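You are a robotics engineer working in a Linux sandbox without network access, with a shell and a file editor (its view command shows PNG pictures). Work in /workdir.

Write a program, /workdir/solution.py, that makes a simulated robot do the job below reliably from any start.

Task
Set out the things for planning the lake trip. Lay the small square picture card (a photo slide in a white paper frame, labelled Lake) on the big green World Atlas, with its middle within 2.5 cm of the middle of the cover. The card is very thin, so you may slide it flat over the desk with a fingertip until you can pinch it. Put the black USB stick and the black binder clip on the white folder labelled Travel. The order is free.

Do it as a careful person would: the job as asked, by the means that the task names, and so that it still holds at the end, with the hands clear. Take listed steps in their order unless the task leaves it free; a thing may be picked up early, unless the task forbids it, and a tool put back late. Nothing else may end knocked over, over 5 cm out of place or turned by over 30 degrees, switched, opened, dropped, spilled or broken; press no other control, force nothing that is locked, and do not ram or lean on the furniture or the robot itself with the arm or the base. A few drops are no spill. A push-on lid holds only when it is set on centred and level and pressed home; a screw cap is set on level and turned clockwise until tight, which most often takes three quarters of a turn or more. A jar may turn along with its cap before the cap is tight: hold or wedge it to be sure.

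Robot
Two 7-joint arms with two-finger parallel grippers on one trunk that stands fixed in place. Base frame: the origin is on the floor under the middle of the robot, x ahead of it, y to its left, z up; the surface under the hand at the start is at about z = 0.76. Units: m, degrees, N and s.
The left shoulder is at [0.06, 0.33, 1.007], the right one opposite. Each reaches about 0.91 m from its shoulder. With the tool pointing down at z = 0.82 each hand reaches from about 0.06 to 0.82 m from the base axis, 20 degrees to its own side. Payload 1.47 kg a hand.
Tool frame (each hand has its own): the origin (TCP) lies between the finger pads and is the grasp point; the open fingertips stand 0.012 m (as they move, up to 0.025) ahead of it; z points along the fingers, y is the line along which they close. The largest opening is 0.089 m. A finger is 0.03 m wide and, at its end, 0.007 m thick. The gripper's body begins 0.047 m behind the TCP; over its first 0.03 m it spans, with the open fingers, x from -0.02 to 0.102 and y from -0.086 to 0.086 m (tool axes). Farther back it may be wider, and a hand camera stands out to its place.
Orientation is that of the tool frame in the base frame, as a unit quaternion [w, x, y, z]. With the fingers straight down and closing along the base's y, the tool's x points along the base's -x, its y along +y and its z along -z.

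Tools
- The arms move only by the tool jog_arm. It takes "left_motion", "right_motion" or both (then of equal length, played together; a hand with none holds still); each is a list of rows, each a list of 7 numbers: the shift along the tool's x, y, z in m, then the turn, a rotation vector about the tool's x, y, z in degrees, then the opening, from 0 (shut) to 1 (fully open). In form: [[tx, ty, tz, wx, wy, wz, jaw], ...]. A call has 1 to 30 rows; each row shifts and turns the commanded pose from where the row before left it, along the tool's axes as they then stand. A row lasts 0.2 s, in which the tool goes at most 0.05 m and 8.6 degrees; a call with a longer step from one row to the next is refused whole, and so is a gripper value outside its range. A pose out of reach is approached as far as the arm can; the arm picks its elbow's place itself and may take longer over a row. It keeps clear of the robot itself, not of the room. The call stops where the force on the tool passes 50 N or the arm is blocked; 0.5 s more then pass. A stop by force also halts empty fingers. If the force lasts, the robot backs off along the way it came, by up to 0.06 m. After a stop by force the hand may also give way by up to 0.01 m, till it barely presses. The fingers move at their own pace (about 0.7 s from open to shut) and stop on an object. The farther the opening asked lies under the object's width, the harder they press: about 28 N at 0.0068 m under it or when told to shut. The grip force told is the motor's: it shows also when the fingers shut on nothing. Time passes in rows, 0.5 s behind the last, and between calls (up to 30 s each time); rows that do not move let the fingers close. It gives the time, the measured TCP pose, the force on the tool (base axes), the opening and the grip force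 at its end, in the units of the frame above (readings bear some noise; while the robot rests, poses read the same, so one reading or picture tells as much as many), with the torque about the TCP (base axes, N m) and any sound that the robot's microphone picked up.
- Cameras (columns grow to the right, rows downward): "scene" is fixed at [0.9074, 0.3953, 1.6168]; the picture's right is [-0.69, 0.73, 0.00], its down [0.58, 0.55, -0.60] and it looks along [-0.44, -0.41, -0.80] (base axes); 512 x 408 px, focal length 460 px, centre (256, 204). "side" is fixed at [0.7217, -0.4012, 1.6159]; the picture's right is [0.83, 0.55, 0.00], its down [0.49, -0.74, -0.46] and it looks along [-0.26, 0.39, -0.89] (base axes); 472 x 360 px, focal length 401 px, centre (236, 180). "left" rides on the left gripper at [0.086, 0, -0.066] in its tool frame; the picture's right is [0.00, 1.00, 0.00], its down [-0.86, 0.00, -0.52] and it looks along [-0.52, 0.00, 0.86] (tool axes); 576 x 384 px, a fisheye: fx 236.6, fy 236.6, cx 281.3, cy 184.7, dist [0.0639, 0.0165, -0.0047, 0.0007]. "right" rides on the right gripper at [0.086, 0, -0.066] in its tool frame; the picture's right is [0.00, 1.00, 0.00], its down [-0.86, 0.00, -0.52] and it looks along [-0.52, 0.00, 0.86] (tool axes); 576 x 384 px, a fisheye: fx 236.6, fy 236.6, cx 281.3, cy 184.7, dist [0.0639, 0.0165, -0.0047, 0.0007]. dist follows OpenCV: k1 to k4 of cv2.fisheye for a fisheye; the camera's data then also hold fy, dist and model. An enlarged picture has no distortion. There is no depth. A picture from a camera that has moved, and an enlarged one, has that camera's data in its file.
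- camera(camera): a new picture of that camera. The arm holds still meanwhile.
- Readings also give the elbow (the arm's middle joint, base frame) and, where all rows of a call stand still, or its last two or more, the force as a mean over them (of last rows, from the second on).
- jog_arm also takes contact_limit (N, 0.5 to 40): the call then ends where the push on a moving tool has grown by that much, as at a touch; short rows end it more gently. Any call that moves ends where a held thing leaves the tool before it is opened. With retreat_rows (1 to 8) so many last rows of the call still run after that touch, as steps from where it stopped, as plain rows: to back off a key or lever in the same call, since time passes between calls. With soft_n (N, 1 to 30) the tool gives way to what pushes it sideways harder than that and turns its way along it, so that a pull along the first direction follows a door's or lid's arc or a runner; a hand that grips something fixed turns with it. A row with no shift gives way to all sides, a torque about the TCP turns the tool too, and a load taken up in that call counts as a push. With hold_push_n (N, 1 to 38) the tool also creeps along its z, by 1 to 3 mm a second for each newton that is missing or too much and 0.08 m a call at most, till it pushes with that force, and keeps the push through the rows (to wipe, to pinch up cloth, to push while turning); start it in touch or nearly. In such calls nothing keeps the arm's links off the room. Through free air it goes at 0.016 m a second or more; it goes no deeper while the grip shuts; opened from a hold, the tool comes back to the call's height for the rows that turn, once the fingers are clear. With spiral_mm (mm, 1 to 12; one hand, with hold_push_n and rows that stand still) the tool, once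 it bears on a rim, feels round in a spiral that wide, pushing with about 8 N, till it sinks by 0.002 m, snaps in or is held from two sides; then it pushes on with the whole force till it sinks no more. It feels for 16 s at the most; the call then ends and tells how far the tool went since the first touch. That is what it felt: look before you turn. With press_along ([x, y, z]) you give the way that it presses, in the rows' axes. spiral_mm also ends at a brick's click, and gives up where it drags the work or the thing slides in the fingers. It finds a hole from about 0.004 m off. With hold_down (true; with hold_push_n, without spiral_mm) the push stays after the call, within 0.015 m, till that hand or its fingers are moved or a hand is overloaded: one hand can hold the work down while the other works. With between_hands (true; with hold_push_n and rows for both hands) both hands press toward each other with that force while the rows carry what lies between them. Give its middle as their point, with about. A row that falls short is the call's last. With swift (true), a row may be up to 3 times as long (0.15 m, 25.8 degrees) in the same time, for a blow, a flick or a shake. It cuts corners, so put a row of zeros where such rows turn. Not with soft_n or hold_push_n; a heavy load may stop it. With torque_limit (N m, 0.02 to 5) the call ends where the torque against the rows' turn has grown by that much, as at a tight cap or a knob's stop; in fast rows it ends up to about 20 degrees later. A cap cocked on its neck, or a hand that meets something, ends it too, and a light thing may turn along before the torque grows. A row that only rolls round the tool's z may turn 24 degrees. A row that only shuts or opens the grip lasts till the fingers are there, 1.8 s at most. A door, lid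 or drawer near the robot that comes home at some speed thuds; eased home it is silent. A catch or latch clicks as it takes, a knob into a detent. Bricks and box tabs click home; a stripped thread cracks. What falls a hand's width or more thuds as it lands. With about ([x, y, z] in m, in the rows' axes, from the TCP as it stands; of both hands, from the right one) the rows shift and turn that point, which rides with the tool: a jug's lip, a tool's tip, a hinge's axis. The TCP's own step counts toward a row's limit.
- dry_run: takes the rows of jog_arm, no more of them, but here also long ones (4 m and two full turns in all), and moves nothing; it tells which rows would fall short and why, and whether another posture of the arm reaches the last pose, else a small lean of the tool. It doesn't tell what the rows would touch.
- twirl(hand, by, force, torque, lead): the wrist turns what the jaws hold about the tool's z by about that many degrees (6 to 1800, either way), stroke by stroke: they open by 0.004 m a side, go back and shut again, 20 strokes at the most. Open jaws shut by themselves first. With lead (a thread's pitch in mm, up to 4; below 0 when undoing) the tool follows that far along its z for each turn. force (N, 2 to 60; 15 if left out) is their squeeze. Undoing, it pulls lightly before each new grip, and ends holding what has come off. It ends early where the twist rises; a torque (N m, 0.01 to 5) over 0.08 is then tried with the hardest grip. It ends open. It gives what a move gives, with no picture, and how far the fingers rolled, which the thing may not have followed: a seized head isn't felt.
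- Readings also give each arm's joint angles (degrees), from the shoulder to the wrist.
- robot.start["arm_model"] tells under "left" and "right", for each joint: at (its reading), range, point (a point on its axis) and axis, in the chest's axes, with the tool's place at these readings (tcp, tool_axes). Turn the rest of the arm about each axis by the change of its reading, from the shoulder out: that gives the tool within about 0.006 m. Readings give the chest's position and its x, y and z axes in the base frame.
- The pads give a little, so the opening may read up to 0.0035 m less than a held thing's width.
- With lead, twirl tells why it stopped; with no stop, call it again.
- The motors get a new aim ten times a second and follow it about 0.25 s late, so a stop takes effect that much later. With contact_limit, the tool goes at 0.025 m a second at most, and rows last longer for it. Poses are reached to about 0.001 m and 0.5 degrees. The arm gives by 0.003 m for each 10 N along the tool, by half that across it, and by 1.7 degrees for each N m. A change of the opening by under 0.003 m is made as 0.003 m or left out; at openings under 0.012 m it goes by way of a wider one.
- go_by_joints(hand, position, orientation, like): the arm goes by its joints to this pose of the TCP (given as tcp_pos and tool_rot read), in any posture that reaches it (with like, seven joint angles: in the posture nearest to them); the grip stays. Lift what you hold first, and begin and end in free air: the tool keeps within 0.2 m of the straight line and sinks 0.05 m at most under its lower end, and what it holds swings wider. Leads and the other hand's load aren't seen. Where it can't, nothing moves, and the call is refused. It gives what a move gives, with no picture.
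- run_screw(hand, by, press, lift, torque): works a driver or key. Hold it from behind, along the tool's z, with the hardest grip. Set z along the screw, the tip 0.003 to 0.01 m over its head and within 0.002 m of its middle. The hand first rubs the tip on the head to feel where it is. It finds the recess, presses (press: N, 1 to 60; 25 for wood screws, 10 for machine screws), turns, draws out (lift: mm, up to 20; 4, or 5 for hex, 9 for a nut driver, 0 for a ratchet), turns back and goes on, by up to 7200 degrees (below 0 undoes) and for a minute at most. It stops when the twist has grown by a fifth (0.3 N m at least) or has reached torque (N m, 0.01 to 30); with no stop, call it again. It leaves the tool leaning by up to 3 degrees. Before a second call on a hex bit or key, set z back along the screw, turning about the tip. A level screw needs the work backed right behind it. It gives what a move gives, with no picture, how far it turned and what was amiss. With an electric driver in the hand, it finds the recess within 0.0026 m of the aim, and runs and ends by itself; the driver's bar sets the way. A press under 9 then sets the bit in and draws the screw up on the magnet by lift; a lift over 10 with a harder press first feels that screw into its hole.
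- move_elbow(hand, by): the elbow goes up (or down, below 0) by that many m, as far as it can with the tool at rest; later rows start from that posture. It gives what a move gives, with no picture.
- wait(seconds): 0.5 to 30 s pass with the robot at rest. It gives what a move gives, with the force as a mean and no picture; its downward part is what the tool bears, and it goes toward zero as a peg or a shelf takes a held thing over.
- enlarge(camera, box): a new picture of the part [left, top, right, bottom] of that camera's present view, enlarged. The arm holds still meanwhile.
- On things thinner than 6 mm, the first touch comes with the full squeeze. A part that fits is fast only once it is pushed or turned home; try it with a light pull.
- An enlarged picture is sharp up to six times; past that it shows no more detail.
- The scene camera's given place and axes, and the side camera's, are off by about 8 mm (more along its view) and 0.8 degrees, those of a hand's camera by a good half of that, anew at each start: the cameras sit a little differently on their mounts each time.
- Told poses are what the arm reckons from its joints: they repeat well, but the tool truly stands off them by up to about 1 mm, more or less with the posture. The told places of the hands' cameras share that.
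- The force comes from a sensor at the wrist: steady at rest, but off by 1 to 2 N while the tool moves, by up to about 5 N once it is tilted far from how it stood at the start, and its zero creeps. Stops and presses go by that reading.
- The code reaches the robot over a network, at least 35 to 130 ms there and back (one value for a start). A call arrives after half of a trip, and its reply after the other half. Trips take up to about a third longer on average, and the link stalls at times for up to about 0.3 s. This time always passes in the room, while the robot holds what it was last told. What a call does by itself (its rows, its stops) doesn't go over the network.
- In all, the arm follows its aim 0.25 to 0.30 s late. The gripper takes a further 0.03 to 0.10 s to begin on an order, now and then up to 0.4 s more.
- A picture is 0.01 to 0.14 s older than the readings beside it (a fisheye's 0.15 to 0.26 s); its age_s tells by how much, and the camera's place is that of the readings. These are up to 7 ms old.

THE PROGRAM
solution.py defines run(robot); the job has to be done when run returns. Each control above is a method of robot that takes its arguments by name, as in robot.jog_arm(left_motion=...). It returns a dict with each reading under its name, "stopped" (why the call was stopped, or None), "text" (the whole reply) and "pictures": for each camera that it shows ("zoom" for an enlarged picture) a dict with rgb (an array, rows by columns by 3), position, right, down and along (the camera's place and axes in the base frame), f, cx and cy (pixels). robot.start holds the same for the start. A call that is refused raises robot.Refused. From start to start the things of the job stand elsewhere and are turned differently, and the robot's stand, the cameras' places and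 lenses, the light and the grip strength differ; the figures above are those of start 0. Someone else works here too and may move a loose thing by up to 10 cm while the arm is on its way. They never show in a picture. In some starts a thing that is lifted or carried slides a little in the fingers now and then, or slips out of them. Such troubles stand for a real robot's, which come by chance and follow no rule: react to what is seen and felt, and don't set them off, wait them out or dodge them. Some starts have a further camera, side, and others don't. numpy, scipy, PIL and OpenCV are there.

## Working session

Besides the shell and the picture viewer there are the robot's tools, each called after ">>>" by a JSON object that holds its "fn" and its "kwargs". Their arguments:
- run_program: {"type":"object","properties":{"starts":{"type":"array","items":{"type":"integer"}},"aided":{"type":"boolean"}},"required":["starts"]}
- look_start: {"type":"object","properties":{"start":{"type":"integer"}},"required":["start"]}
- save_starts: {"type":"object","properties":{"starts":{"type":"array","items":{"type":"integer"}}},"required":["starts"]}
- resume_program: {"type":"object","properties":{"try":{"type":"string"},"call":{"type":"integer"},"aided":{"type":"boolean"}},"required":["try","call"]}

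Start 0 reads:
t: 0.0
left_tcp_pos: [0.4903, 0.1129, 0.9975]
left_tool_rot: [0.0, 0.0, 1.0, 0.0]
left_ft_force: [0.0, 0.0, 0.0]
left_ft_torque: [0.0, 0.0, 0.0]
left_gripper_width: 0.0888
left_finger_force: 0.1
left_joint angles: [16.6, 1.3, 10.4, 110.4, -0.3, 68.3, -153.0]
left_elbow: [0.113, 0.3041, 1.2989]
right_tcp_pos: [0.5748, -0.3179, 0.974]
right_tool_rot: [0.0, 0.0, 1.0, 0.0]
right_ft_force: [0.0, 0.0, 0.0]
right_ft_torque: [0.0, 0.0, 0.0]
right_gripper_width: 0.0888
right_finger_force: 0.0
right_joint angles: [113.0, -44.3, -89.3, 102.5, -44.9, 81.6, -147.7]
right_elbow: [0.1881, -0.497, 1.2169]
chest position: [0.0, 0.0, 1.0072]
chest axes: [[1.0, 0.0, 0.0], [0.0, 1.0, 0.0], [0.0, 0.0, 1.0]]
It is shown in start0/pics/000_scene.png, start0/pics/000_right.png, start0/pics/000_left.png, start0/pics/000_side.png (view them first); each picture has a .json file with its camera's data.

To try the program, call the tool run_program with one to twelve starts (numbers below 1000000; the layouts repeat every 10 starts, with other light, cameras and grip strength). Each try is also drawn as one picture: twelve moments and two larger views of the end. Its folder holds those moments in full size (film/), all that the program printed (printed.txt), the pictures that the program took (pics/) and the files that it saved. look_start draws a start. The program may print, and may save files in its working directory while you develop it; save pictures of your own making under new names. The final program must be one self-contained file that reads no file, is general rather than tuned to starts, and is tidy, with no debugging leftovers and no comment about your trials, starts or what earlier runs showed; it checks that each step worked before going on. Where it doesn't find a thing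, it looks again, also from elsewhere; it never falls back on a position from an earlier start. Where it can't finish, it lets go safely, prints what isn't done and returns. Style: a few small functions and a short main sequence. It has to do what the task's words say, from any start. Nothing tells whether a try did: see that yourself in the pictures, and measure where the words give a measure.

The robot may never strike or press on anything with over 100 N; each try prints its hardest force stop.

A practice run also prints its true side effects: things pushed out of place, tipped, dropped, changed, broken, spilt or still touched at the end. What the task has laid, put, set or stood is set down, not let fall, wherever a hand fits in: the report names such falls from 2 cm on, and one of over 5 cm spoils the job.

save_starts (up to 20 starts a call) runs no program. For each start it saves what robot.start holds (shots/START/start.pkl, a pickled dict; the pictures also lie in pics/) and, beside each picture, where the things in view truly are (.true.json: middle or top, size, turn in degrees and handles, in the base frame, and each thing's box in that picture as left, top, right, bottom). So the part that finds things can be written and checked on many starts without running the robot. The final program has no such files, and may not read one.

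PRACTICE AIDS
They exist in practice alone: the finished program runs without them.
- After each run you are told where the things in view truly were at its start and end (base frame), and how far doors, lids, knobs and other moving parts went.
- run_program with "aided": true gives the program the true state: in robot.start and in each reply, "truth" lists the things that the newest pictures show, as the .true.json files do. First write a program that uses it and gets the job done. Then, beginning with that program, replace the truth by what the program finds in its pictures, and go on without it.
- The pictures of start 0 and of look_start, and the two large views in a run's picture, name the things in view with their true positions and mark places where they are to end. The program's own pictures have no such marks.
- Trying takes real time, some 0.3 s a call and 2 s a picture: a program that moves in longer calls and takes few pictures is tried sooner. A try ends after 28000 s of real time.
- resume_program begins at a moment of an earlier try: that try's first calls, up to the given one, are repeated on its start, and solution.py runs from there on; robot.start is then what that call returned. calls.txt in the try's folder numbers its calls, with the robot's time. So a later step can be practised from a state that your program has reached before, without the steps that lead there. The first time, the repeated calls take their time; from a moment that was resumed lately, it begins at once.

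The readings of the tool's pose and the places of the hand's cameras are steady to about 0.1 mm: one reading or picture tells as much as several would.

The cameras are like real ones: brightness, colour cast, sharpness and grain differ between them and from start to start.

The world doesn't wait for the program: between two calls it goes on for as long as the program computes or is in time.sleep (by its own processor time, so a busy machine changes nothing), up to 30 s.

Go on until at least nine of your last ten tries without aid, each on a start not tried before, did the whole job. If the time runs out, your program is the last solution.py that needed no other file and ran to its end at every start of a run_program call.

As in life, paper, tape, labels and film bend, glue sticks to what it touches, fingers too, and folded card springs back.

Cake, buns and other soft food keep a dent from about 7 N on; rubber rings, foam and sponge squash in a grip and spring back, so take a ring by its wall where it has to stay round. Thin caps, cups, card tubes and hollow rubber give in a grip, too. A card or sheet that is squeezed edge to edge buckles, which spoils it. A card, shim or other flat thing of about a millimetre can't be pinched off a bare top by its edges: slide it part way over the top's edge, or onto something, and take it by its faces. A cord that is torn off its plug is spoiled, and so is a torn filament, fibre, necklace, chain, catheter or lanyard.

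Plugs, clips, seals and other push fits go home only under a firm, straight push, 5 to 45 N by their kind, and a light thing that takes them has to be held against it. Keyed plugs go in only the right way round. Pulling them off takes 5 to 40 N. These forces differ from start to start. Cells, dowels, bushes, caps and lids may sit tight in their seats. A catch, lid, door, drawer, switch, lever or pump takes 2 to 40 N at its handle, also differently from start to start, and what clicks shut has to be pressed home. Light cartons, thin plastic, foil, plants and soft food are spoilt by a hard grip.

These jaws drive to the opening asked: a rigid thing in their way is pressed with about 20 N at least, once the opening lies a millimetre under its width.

```bash
cd /workdir; ls -laR . | head -50; cat start0/pics/*.json; nproc; python3 -c "import cv2, scipy, numpy; print(cv2.__version__, scipy.__version__, numpy.__version__)"; pip list 2>/dev/null
```

```text
.:
total 16
drwxr-xr-x  4 agent agent 4096 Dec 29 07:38 .
drwxr-xr-x 22 root  root  4096 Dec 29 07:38 ..
drwxr-xr-x  2 agent agent 4096 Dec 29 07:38 pics
drwxr-xr-x  3 agent agent 4096 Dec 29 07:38 start0

./pics:
total 8
drwxr-xr-x 2 agent agent 4096 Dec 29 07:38 .
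drwxr-xr-x 4 agent agent 4096 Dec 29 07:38 ..

./start0:
total 12
drwxr-xr-x 3 agent agent 4096 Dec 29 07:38 .
drwxr-xr-x 4 agent agent 4096 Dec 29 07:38 ..
drwxr-xr-x 2 agent agent 4096 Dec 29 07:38 pics

./start0/pics:
total 1164
drwxr-xr-x 2 agent agent   4096 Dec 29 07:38 .
drwxr-xr-x 3 agent agent   4096 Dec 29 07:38 ..
-rw-r--r-- 1 agent agent    270 Jan  1  1970 000_left.json
-rw-r--r-- 1 agent agent 285582 Jan  1  1970 000_left.png
-rw-r--r-- 1 agent agent    274 Jan  1  1970 000_right.json
-rw-r--r-- 1 agent agent 317395 Jan  1  1970 000_right.png
-rw-r--r-- 1 agent agent    197 Jan  1  1970 000_scene.json
-rw-r--r-- 1 agent agent 318469 Jan  1  1970 000_scene.png
-rw-r--r-- 1 agent agent    196 Jan  1  1970 000_side.json
-rw-r--r-- 1 agent agent 240018 Jan  1  1970 000_side.png
{"position": [0.4044, 0.1119, 1.0638], "right": [-0.0011, 1.0, -0.0007], "down": [0.8563, 0.0013, 0.5165], "along": [0.5165, -0.0, -0.8563], "f": 236.6, "cx": 281.3, "cy": 184.7, "fy": 236.6, "dist": [0.0639, 0.0165, -0.0047, 0.0007], "model": "fisheye", "age_s": 0.208}{"position": [0.4881, -0.3175, 1.0407], "right": [-0.0007, 1.0, -0.0015], "down": [0.8564, 0.0014, 0.5162], "along": [0.5162, -0.0009, -0.8564], "f": 236.6, "cx": 281.3, "cy": 184.7, "fy": 236.6, "dist": [0.0639, 0.0165, -0.0047, 0.0007], "model": "fisheye", "age_s": 0.214}{"position": [0.9074, 0.3953, 1.6168], "right": [-0.6859, 0.7277, 0.0], "down": [0.5829, 0.5494, -0.5986], "along": [-0.4356, -0.4106, -0.801], "f": 460.4, "cx": 256.0, "cy": 204.0, "age_s": 0.128}{"position": [0.7217, -0.4012, 1.6159], "right": [0.8347, 0.5508, 0.0], "down": [0.488, -0.7395, -0.4637], "along": [-0.2554, 0.3871, -0.886], "f": 401.0, "cx": 236.0, "cy": 180.0, "age_s": 0.124}2
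4.12.0 1.16.1 2.3.5
```

View /workdir/start0/pics/000_scene.png

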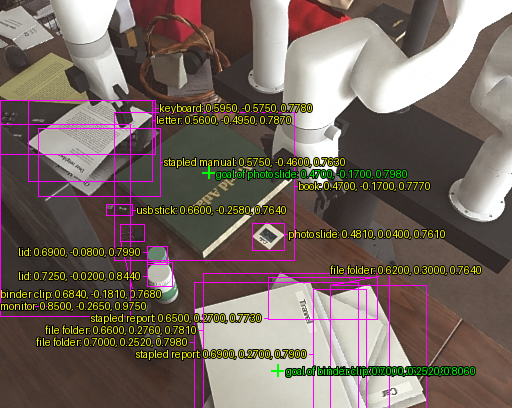

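View /workdir/start0/pics/000_side.png

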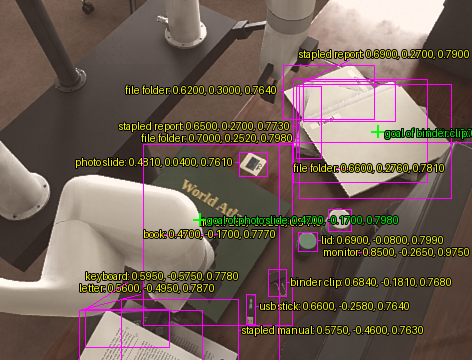

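View /workdir/start0/pics/000_left.png

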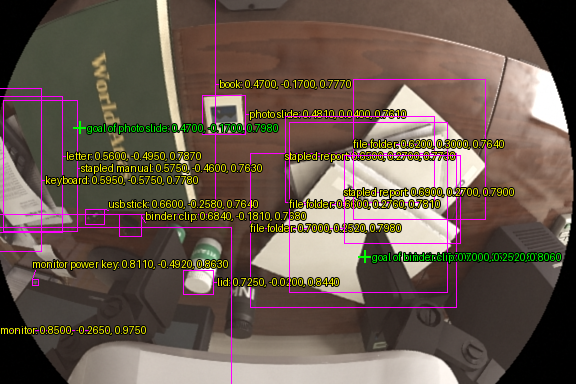

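View /workdir/start0/pics/000_right.png

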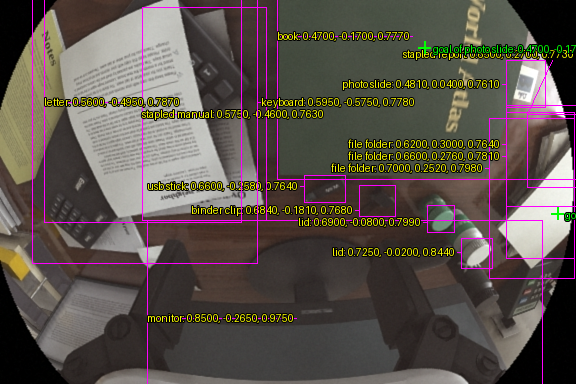

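>>> {"fn": "save_starts", "kwargs": {"starts": [0,1,2,3,4,5,6,7,8,9,10,11,12,13,14,15,16,17,18,19]}}

```text
shots/0: start.pkl, pics/000_scene.true.json, pics/000_right.true.json, pics/000_left.true.json, pics/000_side.true.json
shots/1: start.pkl, pics/000_scene.true.json, pics/000_right.true.json, pics/000_left.true.json, pics/000_side.true.json
shots/2: start.pkl, pics/000_scene.true.json, pics/000_right.true.json, pics/000_left.true.json, pics/000_side.true.json
shots/3: start.pkl, pics/000_scene.true.json, pics/000_right.true.json, pics/000_left.true.json, pics/000_side.true.json
shots/4: start.pkl, pics/000_scene.true.json, pics/000_right.true.json, pics/000_left.true.json, pics/000_side.true.json
shots/5: start.pkl, pics/000_scene.true.json, pics/000_right.true.json, pics/000_left.true.json, pics/000_side.true.json
shots/6: start.pkl, pics/000_scene.true.json, pics/000_right.true.json, pics/000_left.true.json, pics/000_side.true.json
shots/7: start.pkl, pics/000_scene.true.json, pics/000_right.true.json, pics/000_left.true.json, pics/000_side.true.json
shots/8: start.pkl, pics/000_scene.true.json, pics/000_right.true.json, pics/000_left.true.json, pics/000_side.true.json
shots/9: start.pkl, pics/000_scene.true.json, pics/000_right.true.json, pics/000_left.true.json, pics/000_side.true.json
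shots/10: start.pkl, pics/000_scene.true.json, pics/000_right.true.json, pics/000_left.true.json, pics/000_side.true.json
shots/11: start.pkl, pics/000_scene.true.json, pics/000_right.true.json, pics/000_left.true.json, pics/000_side.true.json
shots/12: start.pkl, pics/000_scene.true.json, pics/000_right.true.json, pics/000_left.true.json, pics/000_side.true.json
shots/13: start.pkl, pics/000_scene.true.json, pics/000_right.true.json, pics/000_left.true.json, pics/000_side.true.json
shots/14: start.pkl, pics/000_scene.true.json, pics/000_right.true.json, pics/000_left.true.json, pics/000_side.true.json
shots/15: start.pkl, pics/000_scene.true.json, pics/000_right.true.json, pics/000_left.true.json, pics/000_side.true.json
shots/16: start.pkl, pics/000_scene.true.json, pics/000_right.true.json, pics/000_left.true.json, pics/000_side.true.json
shots/17: start.pkl, pics/000_scene.true.json, pics/000_right.true.json, pics/000_left.true.json, pics/000_side.true.json
shots/18: start.pkl, pics/000_scene.true.json, pics/000_right.true.json, pics/000_left.true.json, pics/000_side.true.json
shots/19: start.pkl, pics/000_scene.true.json, pics/000_right.true.json, pics/000_left.true.json, pics/000_side.true.json
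```

```bash
cd /workdir; ls -R shots | head -40; nproc; free -g
```

```text
shots:
0
1
10
11
12
13
14
15
16
17
18
19
2
3
4
5
6
7
8
9

shots/0:
pics
start.pkl

shots/0/pics:
000_left.json
000_left.png
000_left.true.json
000_right.json
000_right.png
000_right.true.json
000_scene.json
000_scene.png
000_scene.true.json
000_side.json
000_side.png
000_side.true.json

2
               total        used        free      shared  buff/cache   available
Mem:               3           0           3           0           0           3
Swap:              0           0           0
```

```bash
cd /workdir; cat shots/0/pics/000_scene.true.json; echo; python3 -c "
import pickle
s=pickle.load(open('shots/0/start.pkl','rb'))
for k,v in s.items():
    if k=='pictures':
        for c,p in v.items(): print(c,{a:(b if a!='rgb' else b.shape) for a,b in p.items()})
    else: print(k,repr(v))
"
```

```text
{"time_s": 0.0, "things": [{"name": "photo slide", "centre": [0.481, 0.04, 0.761], "size": [0.05, 0.05, 0.001], "yaw": -89.0, "tilt": 0, "foot_top_z": [0.76, 0.761], "box": [252, 223, 284, 250]}, {"name": "book", "centre": [0.47, -0.17, 0.777], "size": [0.3, 0.3, 0.035], "yaw": -90.0, "tilt": 0, "foot_top_z": [0.76, 0.795], "box": [114, 112, 294, 260]}, {"name": "usb stick", "centre": [0.66, -0.258, 0.764], "size": [0.058, 0.018, 0.009], "yaw": -61.0, "tilt": 0, "foot_top_z": [0.76, 0.769], "box": [106, 204, 132, 215]}, {"name": "file folder", "centre": [0.7, 0.252, 0.798], "size": [0.298, 0.232, 0.009], "yaw": 58.0, "tilt": 0, "foot_top_z": [0.794, 0.803], "box": [194, 282, 358, 408]}, {"name": "binder clip", "centre": [0.684, -0.181, 0.768], "size": [0.032, 0.053, 0.017], "yaw": -128.0, "tilt": 0, "foot_top_z": [0.76, 0.777], "box": [120, 224, 144, 241]}, {"name": "stapled manual", "centre":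 [0.575, -0.46, 0.763], "size": [0.2, 0.25, 0.006], "yaw": -82.0, "tilt": 0, "foot_top_z": [0.76, 0.766], "box": [38, 128, 160, 196]}, {"name": "letter", "centre": [0.56, -0.495, 0.787], "corners": [[0.697, -0.572, 0.789], [0.668, -0.385, 0.766], [0.423, -0.418, 0.79], [0.451, -0.605, 0.77]], "top_z": 0.792, "own_corners": [[0.423, -0.418, 0.79], [0.451, -0.605, 0.77], [0.697, -0.572, 0.789], [0.668, -0.385, 0.766]], "lies_open": 1.0, "box": [28, 100, 152, 181]}, {"name": "monitor", "centre": [0.85, -0.265, 0.975], "size": [0.51, 0.2, 0.43], "yaw": -88.0, "tilt": 0, "foot_top_z": [0.76, 1.19], "box": [0, 124, 130, 316]}, {"name": "lid", "centre": [0.725, -0.02, 0.844], "size": [0.044, 0.044, 0.014], "yaw": -90.0, "tilt": 0, "foot_top_z": [0.837, 0.851], "box": [147, 262, 172, 286]}, {"name": "monitor power key", "centre": [0.811, -0.492, 0.863], "moves": "slides", "axis": [1.0, 0.03, 0.0], "now": -0.0, "shut_open": [0.0, 0.003]}, {"name": "lid", "centre": [0.69, -0.08, 0.799], "size": [0.038, 0.038, 0.014], "yaw": -90.0, "tilt": 0, "foot_top_z": [0.792, 0.806], "box": [147, 246, 167, 264]}, {"name": "stapled report", "centre": [0.65, 0.27, 0.773], "size": [0.216, 0.279, 0.008], "yaw": -70.0, "tilt": 0, "foot_top_z": [0.769, 0.777], "box": [268, 277, 377, 319]}, {"name": "keyboard", "centre": [0.595, -0.575, 0.778], "size": [0.45, 0.16, 0.024], "yaw": -52.0, "tilt": 0, "foot_top_z": [0.766, 0.79], "box": [0, 100, 155, 154]}, {"name": "file folder", "centre": [0.66, 0.276, 0.781], "size": [0.298, 0.232, 0.009], "yaw": 14.0, "tilt": 0, "foot_top_z": [0.777, 0.786], "box": [203, 273, 389, 408]}, {"name": "file folder", "centre": [0.62, 0.3, 0.764], "size": [0.298, 0.232, 0.009], "yaw": -30.0, "tilt": 0, "foot_top_z": [0.76, 0.769], "box": [330, 285, 426, 408]}, {"name": "stapled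 report", "centre": [0.69, 0.27, 0.79], "size": [0.216, 0.279, 0.008], "yaw": -30.0, "tilt": 0, "foot_top_z": [0.786, 0.794], "box": [313, 289, 366, 408]}]}
stopped None
text 't: 0.0\nleft_tcp_pos: [0.4903, 0.1129, 0.9975]\nleft_tool_rot: [0.0, 0.0, 1.0, 0.0]\nleft_ft_force: [0.0, 0.0, 0.0]\nleft_ft_torque: [0.0, 0.0, 0.0]\nleft_gripper_width: 0.0888\nleft_finger_force: 0.1\nleft_joint angles: [16.6, 1.3, 10.4, 110.4, -0.3, 68.3, -153.0]\nleft_elbow: [0.113, 0.3041, 1.2989]\nright_tcp_pos: [0.5748, -0.3179, 0.974]\nright_tool_rot: [0.0, 0.0, 1.0, 0.0]\nright_ft_force: [0.0, 0.0, 0.0]\nright_ft_torque: [0.0, 0.0, 0.0]\nright_gripper_width: 0.0888\nright_finger_force: 0.0\nright_joint angles: [113.0, -44.3, -89.3, 102.5, -44.9, 81.6, -147.7]\nright_elbow: [0.1881, -0.497, 1.2169]\nchest position: [0.0, 0.0, 1.0072]\nchest axes: [[1.0, 0.0, 0.0], [0.0, 1.0, 0.0], [0.0, 0.0, 1.0]]'
t 0.0
left_tcp_pos [0.4903, 0.1129, 0.9975]
left_tool_rot [0.0, 0.0, 1.0, 0.0]
left_ft_force [0.0, 0.0, 0.0]
left_ft_torque [0.0, 0.0, 0.0]
left_gripper_width 0.0888
left_finger_force 0.1
left_joint angles [16.6, 1.3, 10.4, 110.4, -0.3, 68.3, -153.0]
left_elbow [0.113, 0.3041, 1.2989]
right_tcp_pos [0.5748, -0.3179, 0.974]
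right_tool_rot [0.0, 0.0, 1.0, 0.0]
right_ft_force [0.0, 0.0, 0.0]
right_ft_torque [0.0, 0.0, 0.0]
right_gripper_width 0.0888
right_finger_force 0.0
right_joint angles [113.0, -44.3, -89.3, 102.5, -44.9, 81.6, -147.7]
right_elbow [0.1881, -0.497, 1.2169]
chest position [0.0, 0.0, 1.0072]
chest axes [[1.0, 0.0, 0.0], [0.0, 1.0, 0.0], [0.0, 0.0, 1.0]]
scene {'position': array([0.9074, 0.3953, 1.6168]), 'right': array([-0.6859,  0.7277,  0.    ]), 'down': array([ 0.5829,  0.5494, -0.5986]), 'along': array([-0.4356, -0.4106, -0.801 ]), 'f': 460.4, 'cx': 256.0, 'cy': 204.0, 'age_s': 0.128, 'rgb': (408, 512, 3)}
right {'position': array([ 0.4881, -0.3175,  1.0407]), 'right': array([-7.0e-04,  1.0e+00, -1.5e-03]), 'down': array([0.8564, 0.0014, 0.5162]), 'along': array([ 0.5162, -0.0009, -0.8564]), 'f': 236.6, 'cx': 281.3, 'cy': 184.7, 'fy': 236.6, 'dist': array([ 0.0639,  0.0165, -0.0047,  0.0007]), 'model': 'fisheye', 'age_s': 0.214, 'rgb': (384, 576, 3)}
left {'position': array([0.4044, 0.1119, 1.0638]), 'right': array([-1.1e-03,  1.0e+00, -7.0e-04]), 'down': array([0.8563, 0.0013, 0.5165]), 'along': array([ 0.5165, -0.    , -0.8563]), 'f': 236.6, 'cx': 281.3, 'cy': 184.7, 'fy': 236.6, 'dist': array([ 0.0639,  0.0165, -0.0047,  0.0007]), 'model': 'fisheye', 'age_s': 0.208, 'rgb': (384, 576, 3)}
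side {'position': array([ 0.7217, -0.4012,  1.6159]), 'right': array([0.8347, 0.5508, 0.    ]), 'down': array([ 0.488 , -0.7395, -0.4637]), 'along': array([-0.2554,  0.3871, -0.886 ]), 'f': 401.0, 'cx': 236.0, 'cy': 180.0, 'age_s': 0.124, 'rgb': (360, 472, 3)}
arm_model {'left': {'at': [16.56, 1.3, 10.36, 110.37, -0.28, 68.35, -152.98], 'range': [[-175.0, 175.0], [-116.0, 118.0], [-175.0, 175.0], [-3.0, 181.0], [-175.0, 175.0], [-95.0, 178.0], [-175.0, 175.0]], 'point': [[0.06, 0.33, 0.0], [0.06, 0.33, 0.0], [0.0664, 0.3281, 0.2929], [0.1132, 0.3043, 0.2918], [0.4224, 0.1471, 0.2374], [0.4224, 0.1471, 0.2374], [0.4901, 0.1126, 0.1404]], 'axis': [[0.0, 0.0, -1.0], [0.285, 0.9585, 0.0], [-0.0218, 0.0065, -0.9997], [0.4527, 0.8917, -0.0041], [-0.8281, 0.4221, 0.369], [0.4543, 0.8908, 0.0005], [-0.0002, -0.0004, 1.0]], 'slides': [False, False, False, False, False, False, False], 'tcp': [0.4902, 0.1127, -0.0094], 'tool_axes': [[-1.0, 0.0001, -0.0002], [0.0001, 1.0, 0.0004], [0.0002, 0.0004, -1.0]]}, 'right': {'at': [113.0, -44.28, -89.33, 102.51, -44.9, 81.56, -147.7], 'range': [[-175.0, 175.0], [-116.0, 118.0], [-175.0, 175.0], [-3.0, 181.0], [-175.0, 175.0], [-95.0, 178.0], [-175.0, 175.0]], 'point': [[0.06, -0.33, 0.0], [0.06, -0.33, 0.0], [0.1399, -0.5183, 0.2098], [0.1881, -0.4974, 0.2102], [0.5106, -0.3585, 0.2141], [0.5106, -0.3585, 0.2141], [0.5748, -0.3179, 0.1171]], 'axis': [[0.0, 0.0, 1.0], [-0.9205, -0.3907, 0.0], [0.2728, -0.6427, 0.7159], [-0.2904, 0.6545, 0.6981], [0.8364, 0.5281, -0.1471], [-0.5339, 0.8456, -0.0001], [-0.0002, -0.0002, -1.0]], 'slides': [False, False, False, False, False, False, False], 'tcp': [0.5748, -0.3179, -0.0327], 'tool_axes': [[-1.0, 0.0006, 0.0002], [0.0006, 1.0, -0.0002], [-0.0002, -0.0002, -1.0]]}}
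```

```bash
cd /workdir; mkdir -p dev; cat > dev/mont.py <<'E'
import pickle,cv2,numpy as np,sys
def load(i): return pickle.load(open(f'/workdir/shots/{i}/start.pkl','rb'))
if __name__=='__main__':
  for cam in ['scene','left','right','side']:
    for g in range(2):
        ims=[]
        for i in range(g*6,g*6+6):
            p=load(i)['pictures'].get(cam)
            im=np.zeros((420,600,3),np.uint8)
            if p is not None:
                a=p['rgb'][:420,:600]; im[:a.shape[0],:a.shape[1]]=a
            cv2.putText(im,str(i),(5,25),0,1,(255,255,0),2)
            ims.append(im)
        M=np.vstack([np.hstack(ims[:3]),np.hstack(ims[3:])])
        cv2.imwrite(f'/workdir/dev/m_{cam}{g}.png',M[...,::-1])
E
python3 dev/mont.py
```

```text
(no output)
```

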